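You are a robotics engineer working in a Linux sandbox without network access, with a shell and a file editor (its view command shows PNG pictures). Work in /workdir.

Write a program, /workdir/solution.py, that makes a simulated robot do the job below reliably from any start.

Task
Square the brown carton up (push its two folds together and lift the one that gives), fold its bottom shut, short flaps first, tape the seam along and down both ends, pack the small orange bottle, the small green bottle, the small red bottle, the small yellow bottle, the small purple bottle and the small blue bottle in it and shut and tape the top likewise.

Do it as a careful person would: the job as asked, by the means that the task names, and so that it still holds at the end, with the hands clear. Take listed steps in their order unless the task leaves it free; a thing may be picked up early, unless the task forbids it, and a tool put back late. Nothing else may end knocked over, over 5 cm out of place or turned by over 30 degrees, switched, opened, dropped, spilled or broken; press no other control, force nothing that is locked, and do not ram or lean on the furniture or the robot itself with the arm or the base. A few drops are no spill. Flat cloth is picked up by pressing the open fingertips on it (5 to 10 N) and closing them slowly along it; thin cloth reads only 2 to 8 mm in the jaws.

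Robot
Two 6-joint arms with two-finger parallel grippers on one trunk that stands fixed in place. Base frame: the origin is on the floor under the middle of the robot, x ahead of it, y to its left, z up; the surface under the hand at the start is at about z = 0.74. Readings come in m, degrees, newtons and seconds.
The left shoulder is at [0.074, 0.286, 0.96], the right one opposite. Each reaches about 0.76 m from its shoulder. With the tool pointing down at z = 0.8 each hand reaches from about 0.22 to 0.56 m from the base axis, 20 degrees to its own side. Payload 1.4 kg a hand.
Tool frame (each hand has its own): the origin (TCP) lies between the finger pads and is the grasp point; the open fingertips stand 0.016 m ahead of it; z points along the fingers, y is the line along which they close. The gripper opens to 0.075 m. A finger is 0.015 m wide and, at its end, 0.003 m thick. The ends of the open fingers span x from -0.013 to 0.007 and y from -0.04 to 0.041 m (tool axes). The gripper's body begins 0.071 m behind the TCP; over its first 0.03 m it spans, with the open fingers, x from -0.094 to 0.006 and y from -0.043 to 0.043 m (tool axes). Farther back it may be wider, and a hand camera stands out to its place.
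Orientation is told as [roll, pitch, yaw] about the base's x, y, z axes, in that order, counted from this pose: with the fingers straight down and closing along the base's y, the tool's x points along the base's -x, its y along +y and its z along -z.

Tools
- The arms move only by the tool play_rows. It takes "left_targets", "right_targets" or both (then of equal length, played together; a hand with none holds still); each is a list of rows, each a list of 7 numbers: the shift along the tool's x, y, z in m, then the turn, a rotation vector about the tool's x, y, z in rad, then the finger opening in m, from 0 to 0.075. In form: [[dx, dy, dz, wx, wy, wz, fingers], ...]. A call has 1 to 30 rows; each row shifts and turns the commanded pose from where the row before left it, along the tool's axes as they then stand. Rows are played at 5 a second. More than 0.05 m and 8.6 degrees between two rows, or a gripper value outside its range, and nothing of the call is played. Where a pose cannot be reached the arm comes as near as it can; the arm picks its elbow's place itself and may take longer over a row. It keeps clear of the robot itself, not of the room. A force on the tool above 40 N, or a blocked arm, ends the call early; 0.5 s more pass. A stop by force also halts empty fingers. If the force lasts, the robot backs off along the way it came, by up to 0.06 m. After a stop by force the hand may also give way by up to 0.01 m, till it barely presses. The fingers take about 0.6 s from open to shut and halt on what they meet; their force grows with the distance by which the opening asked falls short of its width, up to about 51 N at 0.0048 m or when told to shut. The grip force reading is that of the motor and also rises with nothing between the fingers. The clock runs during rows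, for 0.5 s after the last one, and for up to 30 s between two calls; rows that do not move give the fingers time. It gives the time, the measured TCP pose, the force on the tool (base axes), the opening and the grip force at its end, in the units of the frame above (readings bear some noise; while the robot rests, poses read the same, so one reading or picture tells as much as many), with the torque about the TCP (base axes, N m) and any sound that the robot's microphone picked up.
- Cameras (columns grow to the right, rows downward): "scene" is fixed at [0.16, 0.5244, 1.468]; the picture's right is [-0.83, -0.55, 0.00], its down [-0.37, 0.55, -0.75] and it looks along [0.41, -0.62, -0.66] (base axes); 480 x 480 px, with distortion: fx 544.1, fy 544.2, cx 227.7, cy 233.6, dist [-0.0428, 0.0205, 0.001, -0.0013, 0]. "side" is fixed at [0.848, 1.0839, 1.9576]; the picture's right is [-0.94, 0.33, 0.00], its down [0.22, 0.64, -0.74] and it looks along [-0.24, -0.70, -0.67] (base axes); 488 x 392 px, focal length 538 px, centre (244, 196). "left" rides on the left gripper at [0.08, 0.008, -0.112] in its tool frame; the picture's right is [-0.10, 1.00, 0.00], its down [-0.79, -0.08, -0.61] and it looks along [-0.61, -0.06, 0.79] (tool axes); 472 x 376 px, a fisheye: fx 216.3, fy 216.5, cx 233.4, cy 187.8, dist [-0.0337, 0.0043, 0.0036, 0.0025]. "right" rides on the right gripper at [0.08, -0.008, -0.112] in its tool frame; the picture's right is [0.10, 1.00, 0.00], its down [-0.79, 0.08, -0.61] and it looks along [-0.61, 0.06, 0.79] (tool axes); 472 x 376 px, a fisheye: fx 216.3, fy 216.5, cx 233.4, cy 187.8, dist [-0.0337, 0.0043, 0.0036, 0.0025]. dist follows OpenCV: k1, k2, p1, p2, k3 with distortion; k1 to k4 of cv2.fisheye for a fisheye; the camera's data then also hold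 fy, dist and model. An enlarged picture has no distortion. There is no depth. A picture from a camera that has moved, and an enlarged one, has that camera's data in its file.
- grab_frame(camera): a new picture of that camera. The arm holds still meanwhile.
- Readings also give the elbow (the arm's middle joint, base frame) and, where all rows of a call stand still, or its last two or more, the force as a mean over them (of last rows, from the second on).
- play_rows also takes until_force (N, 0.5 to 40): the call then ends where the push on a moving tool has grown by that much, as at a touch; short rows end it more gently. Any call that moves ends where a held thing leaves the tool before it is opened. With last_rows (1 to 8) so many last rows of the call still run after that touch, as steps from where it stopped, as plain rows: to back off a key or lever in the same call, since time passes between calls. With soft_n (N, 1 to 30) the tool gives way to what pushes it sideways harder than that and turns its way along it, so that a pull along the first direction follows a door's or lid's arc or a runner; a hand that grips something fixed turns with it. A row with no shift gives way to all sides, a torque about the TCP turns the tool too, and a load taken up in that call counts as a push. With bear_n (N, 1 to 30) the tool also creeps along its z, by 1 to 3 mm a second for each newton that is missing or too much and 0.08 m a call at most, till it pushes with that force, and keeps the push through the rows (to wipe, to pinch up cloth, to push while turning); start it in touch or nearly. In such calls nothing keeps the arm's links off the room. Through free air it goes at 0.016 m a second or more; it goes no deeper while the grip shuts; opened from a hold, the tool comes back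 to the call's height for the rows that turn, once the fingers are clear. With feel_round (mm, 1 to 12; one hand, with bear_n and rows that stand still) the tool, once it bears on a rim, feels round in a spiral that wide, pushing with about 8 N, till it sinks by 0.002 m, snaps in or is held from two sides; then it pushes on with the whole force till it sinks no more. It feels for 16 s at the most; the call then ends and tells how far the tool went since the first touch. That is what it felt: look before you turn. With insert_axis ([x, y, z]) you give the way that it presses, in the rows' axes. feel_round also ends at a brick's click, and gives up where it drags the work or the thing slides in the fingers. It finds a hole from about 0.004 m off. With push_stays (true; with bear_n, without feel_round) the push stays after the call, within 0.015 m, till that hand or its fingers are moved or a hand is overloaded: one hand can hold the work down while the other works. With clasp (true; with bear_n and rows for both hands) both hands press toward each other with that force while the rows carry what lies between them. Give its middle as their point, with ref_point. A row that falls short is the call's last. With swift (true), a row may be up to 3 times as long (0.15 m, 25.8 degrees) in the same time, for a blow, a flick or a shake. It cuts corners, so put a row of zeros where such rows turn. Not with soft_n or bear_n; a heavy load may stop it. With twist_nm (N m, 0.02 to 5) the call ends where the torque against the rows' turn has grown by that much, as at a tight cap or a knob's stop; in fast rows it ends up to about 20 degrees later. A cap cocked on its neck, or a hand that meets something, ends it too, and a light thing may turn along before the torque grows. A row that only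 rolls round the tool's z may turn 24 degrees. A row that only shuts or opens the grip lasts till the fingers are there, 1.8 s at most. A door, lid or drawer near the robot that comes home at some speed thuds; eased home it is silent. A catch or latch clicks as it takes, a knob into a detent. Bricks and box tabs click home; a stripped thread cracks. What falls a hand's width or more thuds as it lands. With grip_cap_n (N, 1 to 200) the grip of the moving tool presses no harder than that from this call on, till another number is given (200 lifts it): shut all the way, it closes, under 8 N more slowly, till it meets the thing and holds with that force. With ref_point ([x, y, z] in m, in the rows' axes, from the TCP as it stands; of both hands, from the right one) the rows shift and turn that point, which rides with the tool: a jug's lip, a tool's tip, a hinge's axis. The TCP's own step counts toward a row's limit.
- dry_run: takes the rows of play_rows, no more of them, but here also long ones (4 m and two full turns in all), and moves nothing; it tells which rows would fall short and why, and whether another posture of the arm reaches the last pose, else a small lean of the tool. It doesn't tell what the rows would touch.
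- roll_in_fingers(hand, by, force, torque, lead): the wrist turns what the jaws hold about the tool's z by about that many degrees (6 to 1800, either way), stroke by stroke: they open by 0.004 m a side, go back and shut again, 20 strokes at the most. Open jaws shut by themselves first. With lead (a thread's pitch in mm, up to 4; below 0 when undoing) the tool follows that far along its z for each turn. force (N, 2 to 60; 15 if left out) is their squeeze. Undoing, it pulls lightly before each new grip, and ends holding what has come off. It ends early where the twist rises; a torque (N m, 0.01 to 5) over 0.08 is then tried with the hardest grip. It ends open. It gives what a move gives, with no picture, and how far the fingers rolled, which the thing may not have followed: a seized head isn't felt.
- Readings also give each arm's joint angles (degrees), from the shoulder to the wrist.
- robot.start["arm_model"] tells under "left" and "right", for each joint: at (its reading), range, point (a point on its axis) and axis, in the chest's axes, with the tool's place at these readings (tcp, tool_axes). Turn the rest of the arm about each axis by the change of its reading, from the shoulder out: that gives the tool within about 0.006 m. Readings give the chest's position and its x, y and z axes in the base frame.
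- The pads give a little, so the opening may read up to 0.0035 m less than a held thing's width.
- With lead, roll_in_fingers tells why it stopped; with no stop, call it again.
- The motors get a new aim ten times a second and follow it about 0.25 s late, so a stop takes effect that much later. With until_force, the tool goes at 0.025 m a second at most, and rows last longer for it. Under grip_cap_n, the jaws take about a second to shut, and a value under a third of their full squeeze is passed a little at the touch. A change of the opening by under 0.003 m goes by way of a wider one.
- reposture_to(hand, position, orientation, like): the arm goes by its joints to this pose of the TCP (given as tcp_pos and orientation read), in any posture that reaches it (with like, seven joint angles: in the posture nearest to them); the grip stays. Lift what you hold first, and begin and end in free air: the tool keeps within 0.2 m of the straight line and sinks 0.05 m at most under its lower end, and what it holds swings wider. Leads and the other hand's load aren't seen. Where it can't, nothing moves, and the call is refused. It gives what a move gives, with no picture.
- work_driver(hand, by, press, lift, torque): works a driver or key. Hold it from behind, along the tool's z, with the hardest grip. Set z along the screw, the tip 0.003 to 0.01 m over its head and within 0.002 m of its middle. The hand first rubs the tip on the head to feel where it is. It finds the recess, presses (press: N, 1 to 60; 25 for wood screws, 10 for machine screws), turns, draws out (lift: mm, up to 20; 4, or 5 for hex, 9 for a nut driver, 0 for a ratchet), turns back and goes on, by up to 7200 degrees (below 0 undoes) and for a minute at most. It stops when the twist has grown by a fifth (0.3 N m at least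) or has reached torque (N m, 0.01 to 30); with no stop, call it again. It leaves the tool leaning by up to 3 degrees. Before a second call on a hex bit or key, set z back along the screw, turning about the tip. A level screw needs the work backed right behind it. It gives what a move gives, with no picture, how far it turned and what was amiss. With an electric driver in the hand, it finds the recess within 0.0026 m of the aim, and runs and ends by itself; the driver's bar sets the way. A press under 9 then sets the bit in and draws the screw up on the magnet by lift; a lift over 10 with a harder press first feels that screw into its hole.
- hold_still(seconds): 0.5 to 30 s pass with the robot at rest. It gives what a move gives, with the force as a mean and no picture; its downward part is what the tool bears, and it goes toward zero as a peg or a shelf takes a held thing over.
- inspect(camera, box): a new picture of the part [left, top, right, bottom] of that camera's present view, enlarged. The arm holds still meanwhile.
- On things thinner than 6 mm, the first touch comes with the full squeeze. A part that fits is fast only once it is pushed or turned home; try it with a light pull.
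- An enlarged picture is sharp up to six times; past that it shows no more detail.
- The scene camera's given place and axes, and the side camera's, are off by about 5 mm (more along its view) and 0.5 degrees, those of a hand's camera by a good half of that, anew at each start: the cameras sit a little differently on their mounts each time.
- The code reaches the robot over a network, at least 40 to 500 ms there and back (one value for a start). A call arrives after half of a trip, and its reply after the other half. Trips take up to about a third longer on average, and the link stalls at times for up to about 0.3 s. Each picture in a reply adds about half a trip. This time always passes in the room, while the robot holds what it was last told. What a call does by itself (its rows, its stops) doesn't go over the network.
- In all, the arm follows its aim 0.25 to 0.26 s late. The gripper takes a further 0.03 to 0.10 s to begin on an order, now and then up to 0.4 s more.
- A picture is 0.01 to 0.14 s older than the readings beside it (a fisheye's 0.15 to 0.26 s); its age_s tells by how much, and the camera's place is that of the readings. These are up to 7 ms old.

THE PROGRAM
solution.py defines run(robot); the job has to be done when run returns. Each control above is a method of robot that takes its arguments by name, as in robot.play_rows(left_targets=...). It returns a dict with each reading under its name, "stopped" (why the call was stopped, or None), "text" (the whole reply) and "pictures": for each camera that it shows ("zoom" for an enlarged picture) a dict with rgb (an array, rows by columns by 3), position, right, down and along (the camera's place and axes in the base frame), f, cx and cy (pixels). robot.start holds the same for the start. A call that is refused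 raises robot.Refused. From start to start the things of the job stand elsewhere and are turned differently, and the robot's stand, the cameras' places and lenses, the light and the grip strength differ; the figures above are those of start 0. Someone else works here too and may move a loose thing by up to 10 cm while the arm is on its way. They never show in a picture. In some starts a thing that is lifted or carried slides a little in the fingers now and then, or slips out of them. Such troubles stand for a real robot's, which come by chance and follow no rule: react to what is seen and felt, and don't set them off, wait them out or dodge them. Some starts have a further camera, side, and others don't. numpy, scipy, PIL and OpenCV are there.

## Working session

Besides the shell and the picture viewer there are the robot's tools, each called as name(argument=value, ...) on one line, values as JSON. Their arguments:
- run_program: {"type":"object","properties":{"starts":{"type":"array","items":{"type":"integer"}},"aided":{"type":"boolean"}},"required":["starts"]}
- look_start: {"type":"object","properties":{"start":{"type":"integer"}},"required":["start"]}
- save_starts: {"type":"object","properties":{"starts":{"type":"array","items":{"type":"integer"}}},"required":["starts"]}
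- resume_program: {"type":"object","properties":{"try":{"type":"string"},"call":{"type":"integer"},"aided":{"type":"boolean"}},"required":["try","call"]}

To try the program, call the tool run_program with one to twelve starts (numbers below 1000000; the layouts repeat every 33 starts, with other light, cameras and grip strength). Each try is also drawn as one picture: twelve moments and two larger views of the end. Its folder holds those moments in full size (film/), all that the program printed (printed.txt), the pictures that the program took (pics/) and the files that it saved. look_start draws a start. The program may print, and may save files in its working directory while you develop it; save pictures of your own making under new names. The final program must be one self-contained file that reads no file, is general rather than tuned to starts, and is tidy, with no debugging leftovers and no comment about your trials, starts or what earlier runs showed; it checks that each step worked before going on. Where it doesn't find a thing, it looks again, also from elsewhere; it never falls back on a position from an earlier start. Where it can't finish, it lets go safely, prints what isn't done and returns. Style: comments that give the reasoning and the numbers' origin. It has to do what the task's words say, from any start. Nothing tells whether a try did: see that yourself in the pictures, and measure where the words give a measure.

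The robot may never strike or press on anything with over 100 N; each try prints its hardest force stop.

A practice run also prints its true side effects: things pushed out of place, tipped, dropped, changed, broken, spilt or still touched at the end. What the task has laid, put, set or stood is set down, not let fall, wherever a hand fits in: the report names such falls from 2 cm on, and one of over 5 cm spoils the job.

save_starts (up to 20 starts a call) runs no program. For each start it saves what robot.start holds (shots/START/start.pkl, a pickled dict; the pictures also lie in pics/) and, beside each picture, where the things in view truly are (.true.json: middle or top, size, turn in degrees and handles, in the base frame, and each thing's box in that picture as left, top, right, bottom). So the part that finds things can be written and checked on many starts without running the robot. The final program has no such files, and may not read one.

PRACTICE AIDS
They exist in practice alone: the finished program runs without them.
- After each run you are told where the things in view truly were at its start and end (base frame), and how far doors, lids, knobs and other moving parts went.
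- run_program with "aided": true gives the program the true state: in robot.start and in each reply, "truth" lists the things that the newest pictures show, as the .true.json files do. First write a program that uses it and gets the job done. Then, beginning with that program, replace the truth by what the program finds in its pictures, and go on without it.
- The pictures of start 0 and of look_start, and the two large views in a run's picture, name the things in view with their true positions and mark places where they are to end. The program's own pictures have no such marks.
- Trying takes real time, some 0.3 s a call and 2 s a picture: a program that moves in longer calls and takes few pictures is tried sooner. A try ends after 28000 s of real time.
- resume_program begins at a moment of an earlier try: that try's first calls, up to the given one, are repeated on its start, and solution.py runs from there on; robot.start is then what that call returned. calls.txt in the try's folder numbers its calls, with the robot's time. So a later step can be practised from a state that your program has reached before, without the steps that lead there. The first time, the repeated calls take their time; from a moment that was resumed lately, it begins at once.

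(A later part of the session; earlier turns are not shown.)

```bash
cd /workdir; cat src/job2.py
```

```text
# The gun as balls, and the two grips on its handle. Only the second leaves the wrist room for the whole stroke.
GUN_BALLS = np.array([(*p, 0.031) for p in ROLL + ring(0.027, n=6)] + [(0.1, -0.025, 0, 0.028)] +
                     [(0.138, -0.045, z, 0.016) for z in (-0.014, 0.014)] + [(x, -0.018, 0, 0.017) for x in (-0.05, -0.08, -0.11, -0.14)])
CARRY_GRIP = at(vec(-0.052, -0.018, -0.018), rot(Y, -25) @ DOWN)
WORK_GRIP = at(vec(-0.047, -0.018, -0.018), rot(Z, 180) @ DOWN)
GUN_WEIGHT, ROLLER_ROUND = 4.3, 0.012


def gun_stand(S):
    """Where the gun lies ready: at the table's edge, turned so far that the wrist gets round to the working grip."""
    p = vec(max(S.edge + 0.035, 0.31), min(0.27, S.gun_home[1, 3] - 0.045), TABLE + GUN_HEIGHT)
    return at(p, rot(Z, bearing("left", p) + 72), level(WORK_GRIP[:3, 3]))


def take_gun(A, S, grip):
    """Lifts the gun by its handle. For the working grip it returns where the roll was in the hand before that."""
    for _ in range(5):
        guess = S.gun
        A.travel("left", shifted(guess @ grip, 0.1 * Z), 0.06)
        S.gun = gun_in(S.view("left"))
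        if S.gun is None:
            S.gun = guess
            find_gun(A, S)
        elif (gap(S.gun, guess) < vec(0.025, 12)).all():
            T = S.gun @ grip
            print("   gun", (S.gun[:3, 3] - TRUTH["blue tape gun"]["centre"]).round(3), round(yaw_of(S.gun) - TRUTH["blue tape gun"]["yaw"])) if not MOCK else 0  # DBG
            A.move("left", backed(T, 0.045), speed=0.08)
            A.settle("left")
            A.move("left", T, speed=0.06)
            A.settle("left")
            if 0.019 < A.fingers("left", 0) < 0.026 or MOCK:
                S.gun, S.gun_home, S.taken["left"] = None, S.gun if S.gun_home is None else S.gun_home, (S.gun, grip)
                A.carry("left", np.c_[apply(inv(grip), GUN_BALLS[:, :3]), GUN_BALLS[:, 3]], weight=GUN_WEIGHT, middle=apply(inv(grip), 0.02 * X))
                seat = roll_in(S.view("left"), A.read("left") @ inv(grip)) if grip is WORK_GRIP else None
                A.move("left", shifted(T, 0.03 * Z), speed=0.06)
                state(A, "lifted", ["left"])  # DBG
                return seat
            A.fingers("left", 0.06)
    raise Trouble("the tape gun could not be gripped")


def put_gun(A, S, G, grip):
    A.point["left"] = TIP
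    A.travel("left", shifted(G @ grip, 0.025 * Z))
    A.settle("left", 0.003)
    A.move("left", G @ grip, push=-GUN_WEIGHT * Z, speed=0.03)
    A.carry("left")
    A.push["left"] = NONE
    A.ease_off("left")
    A.fingers("left", 0.06)
    state(A, "put", ["left"])  # DBG
    S.gun = G
    A.move("left", [backed(G @ grip, 0.05), shifted(backed(G @ grip, 0.05), 0.05 * Z)], speed=0.08)
    find_gun(A, S)


def ready_gun(A, S):
    if S.gun_home is None or (gap(S.gun, gun_stand(S)) > vec(0.03, 10)).any():
        take_gun(A, S, CARRY_GRIP)
        put_gun(A, S, gun_stand(S), CARRY_GRIP)


def return_gun(A, S):
    take_gun(A, S, CARRY_GRIP)
    put_gun(A, S, S.gun_home, CARRY_GRIP)
    check((gap(S.gun, S.gun_home) < vec(0.025, 15)).all(), "the tape gun is not back in its place")
    rest(A, *HANDS)


def facing(flap, angle):
    return OUT[flap] * cosd(angle) + Z * sind(angle)


def flap_point(flap, angle, along, depth, off):
    """A point at off over a flap's outer face, seen from the rim."""
    hinge = LONG * OUT[flap] - CARD * Z + along * Y if flap < RIGHT else WIDE * OUT[flap] + along * X
    return hinge + depth * facing(flap, angle + 90) + (CARD + off) * facing(flap, angle)


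class Fold:
    """A fingertip's work on one flap. lean gives the tool's axes, seen from the rim, for each angle of the flap."""

    def __init__(self, S, hand, flap, along, depth, lean, finger=0.0):
        self.S, self.A, self.hand, self.other = S, S.arms, hand, HANDS[hand == "left"]
        self.flap, self.aim, self.spot, self.lean, self.finger = flap, vec(along, depth), vec(along, depth), lean, finger
        self.opening, self.rest = min(2 * abs(finger), OPEN), 0.0

    def corner(self, angle):
        return TIP + vec(-0.005 * np.tanh(4 * facing(self.flap, angle) @ self.lean(angle)[:, 0]), self.finger, 0)

    def place(self, angle, off=0.0):
        return self.S.rim @ at(flap_point(self.flap, angle, *self.spot, off), self.lean(angle), self.corner(angle))

    def force(self, angle, brace):
        moment = (SHORT_CREASE if self.flap < RIGHT else LONG_CREASE) * np.clip(0.3 + (angle - self.rest) / (20 + self.rest / 2), 0, 1)
        # A push that slants downward helps to keep the carton in its place. With no hand to brace it, it has to be nearly plumb.
        way = np.clip(angle + (15 if self.flap < RIGHT else 25), 0 if brace else 76, 90)
        return -moment / max(self.spot[1], 0.028) / cosd(way - angle) * self.S.rim[:3, :3] @ facing(self.flap, way)

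    def touching(self):
        """Where the fingertip is on the flap, and the flap's angle that follows from it."""
        p = apply(inv(self.S.rim) @ self.A.read(self.hand), self.corner(self.S.angles[self.flap])) - flap_point(self.flap, 0, 0, 0, -CARD)
        depth = np.hypot(p @ OUT[self.flap], p[2])
        return vec(p[1] if self.flap < RIGHT else p[0], depth), atan2d(-p @ OUT[self.flap], p[2]) + np.degrees(CARD / depth)

    def come(self, *cameras):
        self.spot = self.aim
        self.A.travel(self.hand, shifted(self.place(self.S.angles[self.flap], 0.028), 0.01 * Z), self.opening)
        self.S.look(self.hand, *cameras, shift=1, turn=4)

    def land(self, weight, brace):
        A, self.rest = self.A, self.S.angles[self.flap]
        A.move(self.hand, [self.place(self.rest, off) for off in (0.016, 0.006)], speed=0.06)
        A.settle(self.hand)
        state(A, "ready %d" % self.flap)  # DBG
        A.play({self.hand: A.path(self.hand, self.place(self.rest), push=self.force(self.rest, brace)),
                self.other: A.path(self.other, push=-weight * Z - brace * level(self.force(self.rest, brace)))})

    def bend(self, least, end, weight=0.0, brace=0.0):
        """Bends the flap to end, or till it stalls past least. The other hand bears down with weight, and meets the share brace of the sideways push."""
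        A, S, angle, stalls, lead, more = self.A, self.S, self.S.angles[self.flap], 0, 0.0, 1.0
        if not A.push[self.hand].any():
            self.land(weight, brace)
        # Under this load the wrists' play lets the flap stay up to 25 degrees behind the readings, so the hand looks after each part of the arc.
        for _ in range(8):
            angles = np.linspace(angle, min(angle + 28, end + 3), 7)[2:]
            pushes = [more * self.force(a - 30 * (more - 1), brace) for a in angles]
            A.play({self.hand: [(self.place(a - lead), self.opening, push) for a, push in zip(angles, pushes)],
                    self.other: [(A.goal[self.other], A.grip[self.other], -weight * Z - brace * level(push)) for push in pushes]})
            S.angles[self.flap] = np.clip(self.touching()[1], angle - 10, angle + 45)
            S.look(self.hand, shift=0.7, turn=3, angles=np.where(np.arange(5) == self.flap, 8, 2))
            spot, angle = self.touching()
            state(A, "fold %.0f %.0f %s" % (angles[-1], angle, (spot * 1000).round()))  # DBG
            check(0.018 < spot[1] < FLAP + 0.004 and abs(angle - angles[-1]) < 45, "the fingertip has slid off its place on the flap")
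            self.spot, S.angles[self.flap] = spot + np.clip(self.aim - spot, -0.003, 0.003), angle
            stalls, lead = stalls + 1 if angle < angles[0] else 0, max(lead + 0.7 * (angle - angles[-1]), 0)
            # A flap that lags gets a harder push, turned back toward its face so that the fingertip keeps its hold.
            more = np.clip(more + (angles[-1] - angle - 6) / 60, 1, 1.5)
            if angle > end - 4 or stalls >= (1 if angle > least else 3):
                break
        check(angle > least, "the flap does not go down")
        return abs(spot[1] - self.aim[1])

    def release(self):
        """Follows the flap up till it has sprung back, to a good half of its angle, and lifts off."""
        angle, push = self.S.angles[self.flap], self.A.push[self.hand]
        self.S.angles[self.flap] = 0.55 * angle
        self.A.play({self.hand: [(self.place(angle * (0.5 + s / 2)), self.opening, s * s * push) for s in np.linspace(0.9, 0, 9)]})
        self.A.move(self.hand, shifted(self.place(angle / 2, 0.012), 0.008 * Z), speed=0.06)

    def shut(self, weight, brace):
        """Bends the flap flat with an open hand, whose other finger has to land on the opposite flap."""
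        for _ in range(4):
            if self.bend(82, 92, weight, brace) < 0.008:
                return
            self.release()
            self.come()
        raise Trouble("the fingers do not come down on both flaps")


def from_left(lean):
    """The tool's axes, seen from the rim, when it leans to the left with its camera on that side."""
    return rot(X, lean) @ axes(-Z, x=-Y)


def fold_short(A, S):
    """Folds the short flaps in, and leaves one finger of the left hand standing on each."""
    far = Fold(S, "left", FAR, -0.012, 0.043, lambda a: rot(Y, 8 - a / 11) @ from_left(32), 0.0375)
    near = Fold(S, "right", NEAR, 0.026, 0.031, lambda a: rot(Z, 160) @ tool(54 - a / 25, a / 30 - 22, 108), -0.0385)
    # An upright flap takes ten times the force that slides the carton, so the left hand holds the far end meanwhile.
    anchored = S.angles[FAR] < 25
    if anchored:
        pinch(A, S, "left", lambda: S.rim @ at(flap_point(FAR, S.angles[FAR], 0.008, 0.02, -CARD / 2), far.lean(0)), 0.06)
    near.come("scene")
    near.bend(78, 92, 0, float(anchored))
    if anchored:
        A.fingers("left", OPEN)
        A.move("left", far.place(S.angles[FAR], 0.018), speed=0.08)
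        S.look("left", shift=0.7, turn=4)
    else:
        far.come()
    far.shut(5, 0.8)
    back = S.rim[:3, 0]
    A.both(None, [shifted(A.goal["right"], d) for d in (0.01 * Z + 0.008 * back, 0.035 * Z + 0.066 * back)], (-7 * Z, NONE))


def right_fold(S):
    """A fingertip grips only within 38 degrees of a face's normal, so it comes upright as its flap goes down."""
    def lean(a):
        return rot(Z, 160) @ tool(8 - a / 20, np.interp(a, (0, 50, 88), (-54, -50, -27)), np.interp(a, (50, 88), (-40, 7)))

    return Fold(S, "right", RIGHT, 0.013, 0.045, lean)


def cover(A, S, right):
    """Bends the right long flap so far over the short ones that it keeps them down, and takes the left hand out from under it."""
    # Short flaps that stand above the rim wedge the long one; fingers that are deeper than 0.015 m are in its way.
    for _ in range(4):
        S.angles[[NEAR, FAR]] = 97
        S.look("left", shift=0.7, turn=3, angles=(2, 6, 6, 2, 2))
        high = A.tip("left")[2] - S.rim[2, 3] + 0.006
        state(A, "sunk %.0f" % (high * 1000), ["left"])  # DBG
        if abs(high) < 0.004:
            break
        A.move("left", shifted(A.goal["left"], -np.clip(1.3 * high, -0.006, 0.006) * Z), push=-7 * Z, speed=0.01)
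    right.come()
    right.bend(33, 48, 7, 0.9)
    A.both(None, right.place(S.angles[RIGHT]), (-6 * Z, 0.8 * right.force(48, 0)))
    A.move("left", backed(A.goal["left"], 0.09), speed=0.08)


def straddle(S):
    """Brings the open right hand over the far end of the seam."""
    both = Fold(S, "right", RIGHT, -0.06, 0.036, lambda a: rot(Z, 238) @ rot(Y, -34) @ DOWN, -0.037)
    both.come()
    return both


def fold_long(A, S, right):
    """Folds the long flaps flat, and leaves one finger of the right hand standing on each."""
    right.bend(68, 90)
    A.move("right", push=-12 * Z)
    S.angles[[NEAR, FAR, RIGHT]] = 90
    state(A, "right down")  # DBG
    left = Fold(S, "left", LEFT, 0.044, 0.042, lambda a: rot(Y, a / 4) @ from_left(np.interp(a, (20, 90), (55, 29))) @ rot(Z, 25))
    left.come()
    left.bend(68, 90, 12, 0.8)
    S.angles[LEFT] = 90
    # The right hand lets its flap rise and takes it down again with open fingers, so that the second one lands on the left flap.
    A.move("right", push=-5 * Z)
    right.release()
    straddle(S).bend(68, 90, 8, 0.6)
    A.both(None, None, (-3 * Z, -13 * Z))
    A.move("left", shifted(A.goal["left"], 0.04 * Z), speed=0.04)
    state(A, "held")  # DBG
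    # The right hand's camera looks along the top, so a flap that has sprung up would stand out against the room.
    cam, edge = S.view("right"), np.array([flap_point(LEFT, 55, along, 0.05, 0) for along in np.linspace(-0.07, 0.07, 29)])
    check(MOCK or sample(cam["card"], project(cam, apply(S.rim, edge))[None]).mean() < 0.45, "the left flap does not stay down under the right hand")
    S.angles[1:5] = 90


def roll_tape(A, S, seat, offset):
    """Rolls one strip up the near end, along the seam and down the far end. Returns False, with the flaps still held, if it could not begin."""
    seam, grip = S.rim @ pose(-offset * Y, rot(Z, 180)), WORK_GRIP
    ahead, end, top = seam[:3, 0].copy(), LONG + CARD + ROLLER_ROUND, CARD + ROLLER_ROUND

    def gun(s, z, lean):
        # Where the arm hardly reaches, the gun may run 8 degrees askew and lean 6 less. Under 42 degrees its blade would scrape the far end.
        ways = [rot(Z, 8 * k) @ rot(Y, lean - 6 * k) @ np.column_stack([-Z, -X, Y]) for k in np.linspace(0, float(lean > 45), 7)]
        # Low on the near end the tilt yields to the wrist, which needs 13 degrees before its limit to press and to bear the gun.
        for aside in np.arange(tilt * np.interp(lean, (-24, -10, 5), (1, 0.6, 0)), -7, -1):
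            T = max((seam @ at(vec(s, 0, z), rot(X, -aside) @ R, ROLLER) @ grip for R in ways), key=lambda T: min(ik("left", T)[2], 30))
            if ik("left", T)[3] > -75.5:
                break
        return T

    def height():
        return A.tip("left")[2] - seam[2, 3]

    def roll(place, push, hold, face=None, speed=0.025):
        paths = {"left": A.path("left", gun(*place), push=push, speed=speed, spin=15), "right": A.path("right", push=hold)}
        try:
            A.play(paths) if face is None else A.follow(paths, "left", normal=face)
        except Trouble:
            # The tape ties the gun to the carton, so the stroke goes on after a stop.
            check(A.width("left") > 0.015, "the tape gun has slipped from the hand")
        state(A, "roll %s" % (apply(inv(seam), A.tip("left")) * 1000).round(), ["left"])  # DBG
        if face is not None:
            # The roller has felt where the face truly is. Going on from there keeps the push what it should be.
            felt = -np.clip(A.miss("left") @ face, -0.005, 0.005) * face
            seam[:], A.goal["left"] = shifted(seam, felt), shifted(A.goal["left"], felt)

    # The seam points nearly at the right elbow, so the gun tilts till its handle is sure to pass that.
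    for tilt in range(9):
        handle = apply(gun(-end, -0.01, -24), A.held["left"][-2:, :3]), GUN_BALLS[-2:, 3]
        if apart(handle, body("right", A.read("right"), OPEN)) > 0.042:
            break
    print("   tilt", tilt)  # DBG
< truncated lines 281-308 >
...t(Z, 250) @ rot(Y, -28) @ DOWN)
    A.travel("right", shifted(behind, 0.03 * Z - 0.08 * seam[:3, 1]), 0)
    for s, lean in ((-0.012, 5), (0.022, 15), (0.046, 34), (0.064, 52)):
        roll((s, top, lean), 2 * ahead - 9 * Z, NONE, Z)
    A.travel("right", shifted(behind, 0.015 * Z))
    A.settle("right", 0.003)
    A.move("right", behind, push=-14 * Z, speed=0.03)
    # The strip breaks where the roller skips more than 0.04 m. So it presses till it drops over the edge, and again right below that.
    for s in (LONG + 0.002, LONG + 0.011, LONG + 0.02):
        if height() > 0.004:
            roll((s, top, 52), 2 * ahead - 7 * Z, -14 * Z)
    A.trim["left"] = NONE
    roll((end, -0.017, 53), -ahead, ahead / 2 - 14 * Z, ahead)
    for z, down in ((-0.018, 1.5), (-0.045, 2), (-0.064, 2)):
        before, pressed = A.heard, ((end, z, 53), -6 * ahead - down * Z, 3 * ahead - 14 * Z, ahead)
        roll(*pressed)
        # Tape is laid only within 0.012 m of the seam, and the readings may be off by as much. So a silent roller seeks to both sides.
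        for aside in (0.01, -0.02, 0.01):
            if A.heard == before and z > -0.05 and not MOCK:
                seam[:] = shifted(seam, aside * seam[:3, 1])
                roll((end + 0.004, z + 0.003, 53), NONE, -14 * Z)
                roll(*pressed)
    # Drawn 0.1 m away from the wall with the gun tipped back, the tape parts at the blade.
    for off, lean in ((0.02, 45), (0.04, 35), (0.065, 25), (0.09, 20), (0.11, 15), (0.13, 5)):
        if off < 0.12 or not A.heard.endswith("snap"):
            roll((end + off, -0.08 - off / 10, lean), NONE, -14 * Z, speed=0.03)
    A.ease_off("right")
    A.move("right", backed(A.goal["right"], 0.05), speed=0.06)
    return True


def taped(S, cam, xs, zs):
    """The share of the seam's points at xs and zs that tape covers. It has the card's hue, but 1.4 to 3 times its colour."""
    colour = sample(cam["colour"], project(cam, apply(S.rim, grid(xs, 0, zs)[:, None] + grid(0, (-0.042, -0.007, 0.007, 0.042), 0))))
    print("   taped", np.median(colour[:, ::3]).round(2), (colour[:, 1:3].min(1) / np.median(colour[:, ::3])).round(1))  # DBG
    return (colour[:, 1:3].min(1) > 1.2 * np.median(colour[:, ::3])).mean()


def seam_taped(S):
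    return taped(S, S.view("scene"), np.linspace(-0.07, 0.07, 8), CARD)


def tape(A, S):
    for offset in (0.002, 0.002, 0.009, -0.005):
        seat = take_gun(A, S, WORK_GRIP)
        S.look("scene", "right", shift=0.7, turn=4, angles=(1, 0, 0, 3, 3))
        rolled = roll_tape(A, S, seat, offset)
        if rolled:
            rest(A, "right")
        put_gun(A, S, gun_stand(S), WORK_GRIP)
        if rolled:
            print("   heard", A.heard.replace("rip", "r").replace("snap", "S"))  # DBG
            return
    raise Trouble("the tape does not take hold")


def is_taped(A, S):
    """Looks whether tape runs along the whole seam, and 0.05 m down both ends."""
    rest(A, *HANDS)
    S.look("scene", "right", shift=1, turn=4, angles=(1, 0, 0, 3, 3))
    if MOCK: return True  # DBG
    if seam_taped(S) < 0.8:
        return False
    for hand in HANDS:
        peer(A, hand, apply(S.rim, vec(-SIDE[hand] * LONG, 0, -0.03)), -SIDE[hand] * S.rim[:3, 0])
    cams = S.look(*HANDS, shift=0.7, turn=3, angles=(1, 0, 0, 0, 0))
    for hand in HANDS: taped(S, cams[hand], -SIDE[hand] * (LONG + CARD), np.arange(-0.04, -0.081, -0.005))  # DBG
    return min(taped(S, cams[hand], -SIDE[hand] * (LONG + CARD), np.linspace(-0.008, -0.052, 9)) for hand in HANDS) > 0.8


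def clasp(A, S, depth, roll=0.0, squeeze=4.5):
    """Takes the carton between the hands at depth under its rim, rolls it about that line, and brings it to the work place.

    The two fingertips of the open left hand turn it; the shut right hand is the bearing on the other side.
    """
    def middle():
        return pose(apply(S.rim, -depth * Z), axes(Z, y=-S.rim[:3, 1]))

    def hands(M, s, off=0.0):
        wall = (WIDE + CARD + off) * Y
        return (M @ at(wall + off * Z, rot(Y, roll * (s - 0.5)) @ rot(X, -54) @ axes(-Z, x=Y), TIP - 0.005 * X),
                M @ at(off * Z - wall, rot(Y, roll * (s - 0.5) / 5 - 24) @ rot(X, 48) @ axes(-Z, x=Y), TIP + 0.005 * X))

    for _ in range(3):
        guess = middle()
        for hand, T, opening in zip(HANDS, hands(guess, 0, 0.03), (OPEN, 0)):
            A.travel(hand, T, opening)
        S.look(*CAMERAS, angles=(1, 2, 2, 2, 2))
        if gap(middle(), guess)[0] < 0.025:
            break
    start, end = middle(), work_place(S) @ pose(NONE, rot(Z, 180))
    A.both(*(shifted(T, -0.01 * Z) for T in hands(start, 0, 0.01)), speed=0.06)
    for hand in HANDS:
        A.settle(hand, 0.003)
    A.both(*hands(start, 0), np.outer((-1, 1), squeeze * start[:3, 1]), speed=0.02)
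    state(A, "clasped")  # DBG
    grip, paths, S.maybe = inv(start) @ S.rim, {hand: [] for hand in HANDS}, [(S.rim, S.angles)]
    for s, lift in [(0, 0.004), (0, 0.008)] + [(s, 0.012) for s in np.linspace(0, 1, 21)] + [(1, 0.006), (1, 0), (1, -0.004)]:
        M = blend(start, shifted(end, start[2, 3] * Z), s)
        S.rim = M @ pose(NONE, rot(Y, roll * s)) @ grip
        S.seat()
        for hand, T in zip(HANDS, hands(shifted(middle(), lift * bool(roll) * Z), s)):
            paths[hand].append((T, A.grip[hand], -SIDE[hand] * squeeze * M[:3, 1]))
    for part in (slice(0, 9), slice(9, 16), slice(16, 23), slice(23, None)):
        A.follow({hand: path[part] for hand, path in paths.items()}, *HANDS, normal=end[:3, 1])
    state(A, "rolled")  # DBG
    A.ease_off(*HANDS)
    A.both(*hands(middle(), 1, 0.03), speed=0.05)
    S.look(*CAMERAS, angles=(1, 2, 2, 2, 2))


def astray(S):
    """The stroke with the tape gun leaves the arms only 0.02 m and 6 degrees of latitude."""
    return S.rim[2, 2] > 0.5 and (gap(S.rim, shifted(work_place(S), S.rim[2, 3] * Z)) > vec(0.022, 6)).any()


def arrange(A, S):
    """Before each stage: the bottles have to be out of the way, and the carton where both hands reach round it."""
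    rest(A, *HANDS)
    S.look("scene", "right", angles=(1, 3, 3, 3, 3))
    for name in ("scene", "right") if S.bottles else ():
        spot_bottles(S, S.view(name))
    make_room(A, S)
    for _ in range(2):
        if astray(S):
            # Till its bottom is taped, the carton folds up again under more than 4 N.
            clasp(A, S, 0.05, squeeze=4.5 if S.angles[5] > 45 else 2.5)


def shut(A, S):
    """Folds the upper end shut, short flaps first, and tapes it."""
    ready_gun(A, S)
    arrange(A, S)
    right = right_fold(S)
    if S.angles[RIGHT] > 35 and seam_taped(S) > 0.4:
        if is_taped(A, S):
            return
        # A strip that has come out too short holds the flaps down for the next one.
        rest(A, *HANDS)
        S.angles[1:5] = 90
        straddle(S).land(0, 0)
        A.move("right", push=-13 * Z)
    else:
        # Without tape no long flap stays below 55 degrees.
        S.angles[[RIGHT, LEFT]] = S.angles[[RIGHT, LEFT]].clip(max=55)
        if S.angles[RIGHT] < 35:
            fold_short(A, S)
            cover(A, S, right)
        else:
            right.come()
        fold_long(A, S, right)
    tape(A, S)
    check(is_taped(A, S), "the strip of tape is broken or too short")


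def turn_over(A, S):
    """Stands the carton on its taped end, by two quarter turns: that is as far as the left wrist rolls."""
    if S.angles[5] < 45:
        S.rim, S.angles = S.rim @ pose(-HIGH * Z, rot(Y, 180)), np.r_[180 - S.angles[0], np.zeros(4), np.full(4, 90)]
    arrange(A, S)
    for _ in range(4):
        if S.rim[2, 2] < 0.5:
            clasp(A, S, 0.056 if S.rim[2, 2] < -0.5 else 0.045, -90)
    check(S.rim[2, 2] > 0.5, "the carton does not turn over")


def next_slot(S):
    """Where the next bottle's foot goes, seen from the rim: first the corners, 6 mm from the walls, then the gaps between them."""
    if len(S.packed) < 4:
        return grid((-0.053, 0.053), (-0.028, 0.028), 0)[len(S.packed)]
    spots = grid(np.arange(-0.02, 0.021, 0.002), -0.028 if len(S.packed) == 4 else np.arange(0.018, 0.032, 0.002), 0)
    gaps = np.c_[np.linalg.norm(spots[:, None] - list(S.packed.values()), axis=2) - ROUND, WIDE - spots[:, 1]]
    return spots[np.exp(-gaps / 0.002).sum(1).argmin()]


def standing(S, hold, foot, tilt, yaw):
    """The tool's pose that has the held bottle over a point of the carton's floor, tilted about the rim's x and y."""
    R = rot(X, tilt[0]) @ rot(Y, tilt[1]) @ rot(Z, yaw - yaw_of(hold))
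    return S.rim @ pose(foot + (CARD - HIGH + ROUND * sind(np.hypot(*tilt))) * Z, R) @ hold


def roomiest(S, hold, foot, yaws=(0, 20, -20, 45, 70, 90)):
    """The room that the hand has at best with the bottle on foot, and the tilt and yaw that give it. A bottle topples from 25 degrees on."""
    balls, walls = np.array(gripper("right", 0.04)), S.solids()
    # A flap's edge does not get in between the hand's parts, so the gaps between the balls are filled.
    filled = np.unique((balls[:-3, None] + balls[:-3]).reshape(-1, 4) / 2, axis=0)
    balls = np.vstack([filled, balls[-3:], (*apply(inv(hold), 0.07 * Z), 0.013)])
    others = [(S.rim @ pose(p + (CARD - HIGH + TALL / 2) * Z), vec(0.015, 0.015, TALL / 2)) for p in S.packed.values()]

    def merit(tilt, yaw):
        T = shifted(standing(S, hold, foot, tilt, yaw), 0.004 * Z)
        hull = apply(T, balls[:, :3]), balls[:, 3]
        least = min(room(hull, walls[::3] + walls[1::3]), room(hull, others) + 0.004, margin("right", shifted(T, 0.06 * Z)) / 1000, 0.014)
        return least - 0.0003 * np.hypot(*tilt)

    tilts = [t for t in grid(np.arange(-10, 11, 2.5), np.arange(-10, 11, 2.5), 0)[:, :2] if np.hypot(*t) < 11.3]
    return max(((merit(tilt, yaw), tilt, yaw) for tilt in tilts for yaw in yaws), key=lambda c: c[0])


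def stow(A, S, colour):
    """Stands a bottle in the carton. The hand only fits near the middle, so the bottle leans that way till it is let go."""
    foot = next_slot(S)
    entry = foot * vec(0.3, 0.75 if len(S.packed) < 5 else 1, 0)
    holds = {lean: at((TALL - CAP_TALL / 2) * Z, tool(lean, 0, 0), CAP_GRIP) for lean in (12, 20, 28, 36)}
    hold = take_bottle(A, S, colour, {lean: roomiest(S, H, foot)[0] + 0.004 for lean, H in holds.items()})
    _, tilt, yaw = roomiest(S, hold, foot)
    first = roomiest(S, hold, entry, [yaw])[1]
    print("   stow", foot, round(atan2d(np.hypot(*hold[:2, 2]), -hold[2, 2])), tilt, yaw, first, round(_ * 1000))  # DBG

    def over(height):
        # High over the flaps the arm reaches only with the bottle leaning toward it.
        ways = [standing(S, hold, entry + height * Z, first * (height < 0.1) + lean * vec(-0.5, 0.87), yaw) for lean in range(0, 28, 3)]
        return max(ways, key=lambda T: min(margin("right", T), 8))

    A.travel("right", over(0.2))
    S.look("scene", "right", shift=1, turn=4, angles=(1, 2, 2, 2, 2))
    A.move("right", [over(0.2), over(0.16), over(0.125)], speed=0.08)
    try:
        S.look("right", shift=0.5, turn=2, angles=(0, 1, 1, 1, 1))
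        A.move("right", over(0.12), speed=0.05)
        A.settle("right")
        for height in (0.07, 0.014):
            A.follow({"right": A.path("right", over(height), speed=0.05)}, "right")
            state(A, "in", ["right"])  # DBG
            check(A.miss("right")[2] > -0.014, "the bottle does not go in")
        S.look("right", shift=0.4, turn=2, angles=(0, 1, 1, 1, 1))
        for height in (0.009, 0.006):
            A.follow({"right": A.path("right", standing(S, hold, foot + height * Z, tilt, yaw), speed=0.04)}, "right")
            state(A, "in", ["right"])  # DBG
        set_bottle(A, standing(S, hold, foot, tilt, yaw), 2 * ROUND + 0.005, 0.014)
    except Trouble:
        # A bottle that leaves the fingers between the walls is in the carton all the same.
        if 0.024 < A.width("right") < 0.04:
            A.trim["right"] = NONE
            A.move("right", [over(height) for height in (0.07, 0.12, 0.16, 0.2)], speed=0.06)
            raise
        A.carry("right")
    S.packed[colour] = level(apply(inv(S.rim) @ A.read("right") @ inv(hold), NONE))
    A.move("right", [shifted(A.goal["right"], 0.025 * Z), over(0.11)], speed=0.06)
    S.look("scene", "right", shift=1, turn=4, angles=(1, 2, 2, 2, 2))
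    stowed(S); print("   noted", (S.packed[colour] * 1000).round())  # DBG


def pack(A, S):
    arrange(A, S)
    for colour in HUES:
        if colour not in S.packed:
            stow(A, S, colour)


def worked(step, A, *more):
    try:
        step(A, *more)
    except Exception as trouble:
        if not isinstance(trouble, (Trouble, A.robot.Refused)): import traceback; print("CRASH", traceback.format_exc())  # DBG
        print("Trouble: %s." % trouble)
        troubled(A)  # DBG
        return False
    return True


def withdraw(A, hand):
    if 0.001 < A.width(hand) < 0.045:
        A.fingers(hand, 0.045)
    A.move(hand, shifted(backed(A.goal[hand], 0.03), 0.01 * Z), speed=0.06)


def let_go(A, S):
    """Frees the hands after a failed step. What they still carry goes back to where it was taken from."""
    worked(Arms.ease_off, A, *HANDS)
    empty = [hand for hand in HANDS if not len(A.held[hand]) or A.width(hand) < 0.015]
    for hand in empty:
        A.carry(hand)
        worked(withdraw, A, hand)
    for hand, put in zip(HANDS, (put_gun, stand_bottle)):
        if hand not in empty:
            worked(put, A, S, *S.taken[hand])
    for hand in HANDS:
        if not len(A.held[hand]):
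            worked(rest, A, hand)


def take_stock(A, S):
    """Looks how things stand after a failed step."""
    check(not any(len(A.held[hand]) for hand in HANDS), "a hand is not free")
    if not S.bottles and not S.packed:
        return
    # Let go, a folded flap springs back by nearly half, unless tape or a long flap keeps it down.
    held = S.angles
    sprung = np.r_[held[0], np.where(held[1:5] > 16, 0.62 * held[1:5] - 8, held[1:5]), held[5:]]
    guesses = [np.where(np.isin(np.arange(9), kept), held, sprung) for kept in ((), (NEAR, FAR), (NEAR, FAR, RIGHT), (NEAR, FAR, RIGHT, LEFT))]
    S.angles, S.maybe = guesses[int(held[RIGHT] > 55)], S.maybe + [(S.rim, angles) for angles in np.unique(guesses, axis=0)]
    doubt = (2, 0, 0, 18, 0) if lies_flat(S) else np.r_[8, 6 + sprung[1:5].clip(0, 40) / 4]
    worked(lambda A: S.look("scene", shift=3, turn=12, angles=doubt), A)
    for hand in HANDS:
        overlook(A, S, hand, 0.2 * SIDE[hand])
    S.look(*CAMERAS, shift=2, turn=8, angles=doubt)
    find_gun(A, S)
    find_bottles(A, S)


STEPS = [("find the things", survey), ("square the carton up", square_up), ("shut and tape the bottom", shut), ("turn the carton over", turn_over),
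         ("pack the bottles", pack), ("shut and tape the top", shut), ("put the tape gun back", return_gun)]


def achieved(step, A, S):
    for again in range(4):
        if (not again or worked(take_stock, A, S)) and worked(step, A, S):
            return True
        let_go(A, S)
    return False
```

```bash
cd /workdir; sed -n 278,312p src/job2.py; ls runs/062_start2013 runs/062_start2013/film; wc -l runs/062_start2013/calls.txt; ls runs/062_start2013/pics | grep png | tail -60 | tr '\n' ' '
```

```text
        if apart(handle, body("right", A.read("right"), OPEN)) > 0.042:
            break
    print("   tilt", tilt)  # DBG
    A.travel("left", gun(-end - 0.03, -0.06, -24))
    # The gun may have swung between the pads. Up to 8 degrees are allowed for, since the roller lays no tape beside the seam.
    slid = roll_in(S.view("left"), A.read("left") @ inv(WORK_GRIP)) - seat
    print("   slid", (seat * 1000).round(1), (slid * 1000).round(1))  # DBG
    if MOCK: slid = NONE  # DBG
    if np.linalg.norm(slid) > 0.012:
        return False
    grip = turned(grip, grip[:3, 3], Y, 0.8 * atan2d(slid[2], ROLL[0] - grip[0, 3]))
    A.point["left"] = apply(inv(grip), ROLLER)
    A.move("left", gun(-end - 0.01, -0.06, -24), speed=0.05)
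    A.settle("left")
    roll((-end, -0.06, -24), 5.5 * ahead, -13 * Z - 3 * ahead, ahead, speed=0.02)
    A.heard = ""
    for z in (-0.035, -0.008):
        roll((-end, z, -24), 5.5 * ahead + Z, -13 * Z - 3 * ahead, ahead)
    # The tape rips off the roll once for every 0.02 m. A stub of it has to be parted while the right hand still holds the carton.
    if height() < -0.035 or "rip" not in A.heard and not MOCK:
        A.both([shifted(A.goal["left"], d * seam[:3, 1] - 0.015 * ahead) for d in (0, 0.13)], None, (NONE, -13 * Z), speed=0.04)
        return False
    roll((-end, top + 0.002, -15), 2.5 * ahead + Z, -13 * Z)
    roll((-0.073, top + 0.006, -10), ahead, -13 * Z)
    A.trim["left"] = level(A.trim["left"])
    roll((-0.07, top, -10), ahead - 8 * Z, -13 * Z, Z, speed=0.02)
    roll((-0.05, top, -10), 2 * ahead - 9 * Z, -13 * Z, Z)
    # The roller and the tape now hold the flaps, and the right hand makes way.
    A.ease_off("right")
    A.move("right", backed(A.goal["right"], 0.04), speed=0.05)
    behind = S.rim @ at(vec(0.02, 0.04, CARD), rot(Z, 250) @ rot(Y, -28) @ DOWN)
    A.travel("right", shifted(behind, 0.03 * Z - 0.08 * seam[:3, 1]), 0)
    for s, lean in ((-0.012, 5), (0.022, 15), (0.046, 34), (0.064, 52)):
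        roll((s, top, lean), 2 * ahead - 9 * Z, NONE, Z)
    A.travel("right", shifted(behind, 0.015 * Z))
runs/062_start2013:
calls.txt
film
film.png
pics
printed.txt
solution.py

runs/062_start2013/film:
00_0s.png
01_89s.png
02_271s.png
03_493s.png
04_648s.png
05_770s.png
06_955s.png
07_1016s.png
08_1143s.png
09_1285s.png
10_1391s.png
11_1546s.png
943 runs/062_start2013/calls.txt
620_right.png 622_right.png 630_scene.png 631_right.png 633_right.png 640_right.png 647_scene.png 648_right.png 651_scene.png 652_right.png 654_scene.png 655_left.png 661_right.png 662_scene.png 671_right.png 674_right.png 677_right.png 680_right.png 683_left.png 691_left.png 694_left.png 697_left.png 700_left.png 703_left.png 707_right.png 715_right.png 718_right.png 723_right.png 726_left.png 731_left.png 733_left.png 735_left.png 738_left.png 747_right.png 754_right.png 759_right.png 762_left.png 767_left.png 770_scene.png 771_right.png 776_left.png 848_left.png 852_scene.png 853_right.png 854_scene.png 860_scene.png 863_scene.png 864_left.png 865_right.png 866_left.png 867_scene.png 868_right.png 871_scene.png 872_right.png 901_scene.png 927_scene.png 949_left.png 950_scene.png 953_left.png 965_left.png 
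```

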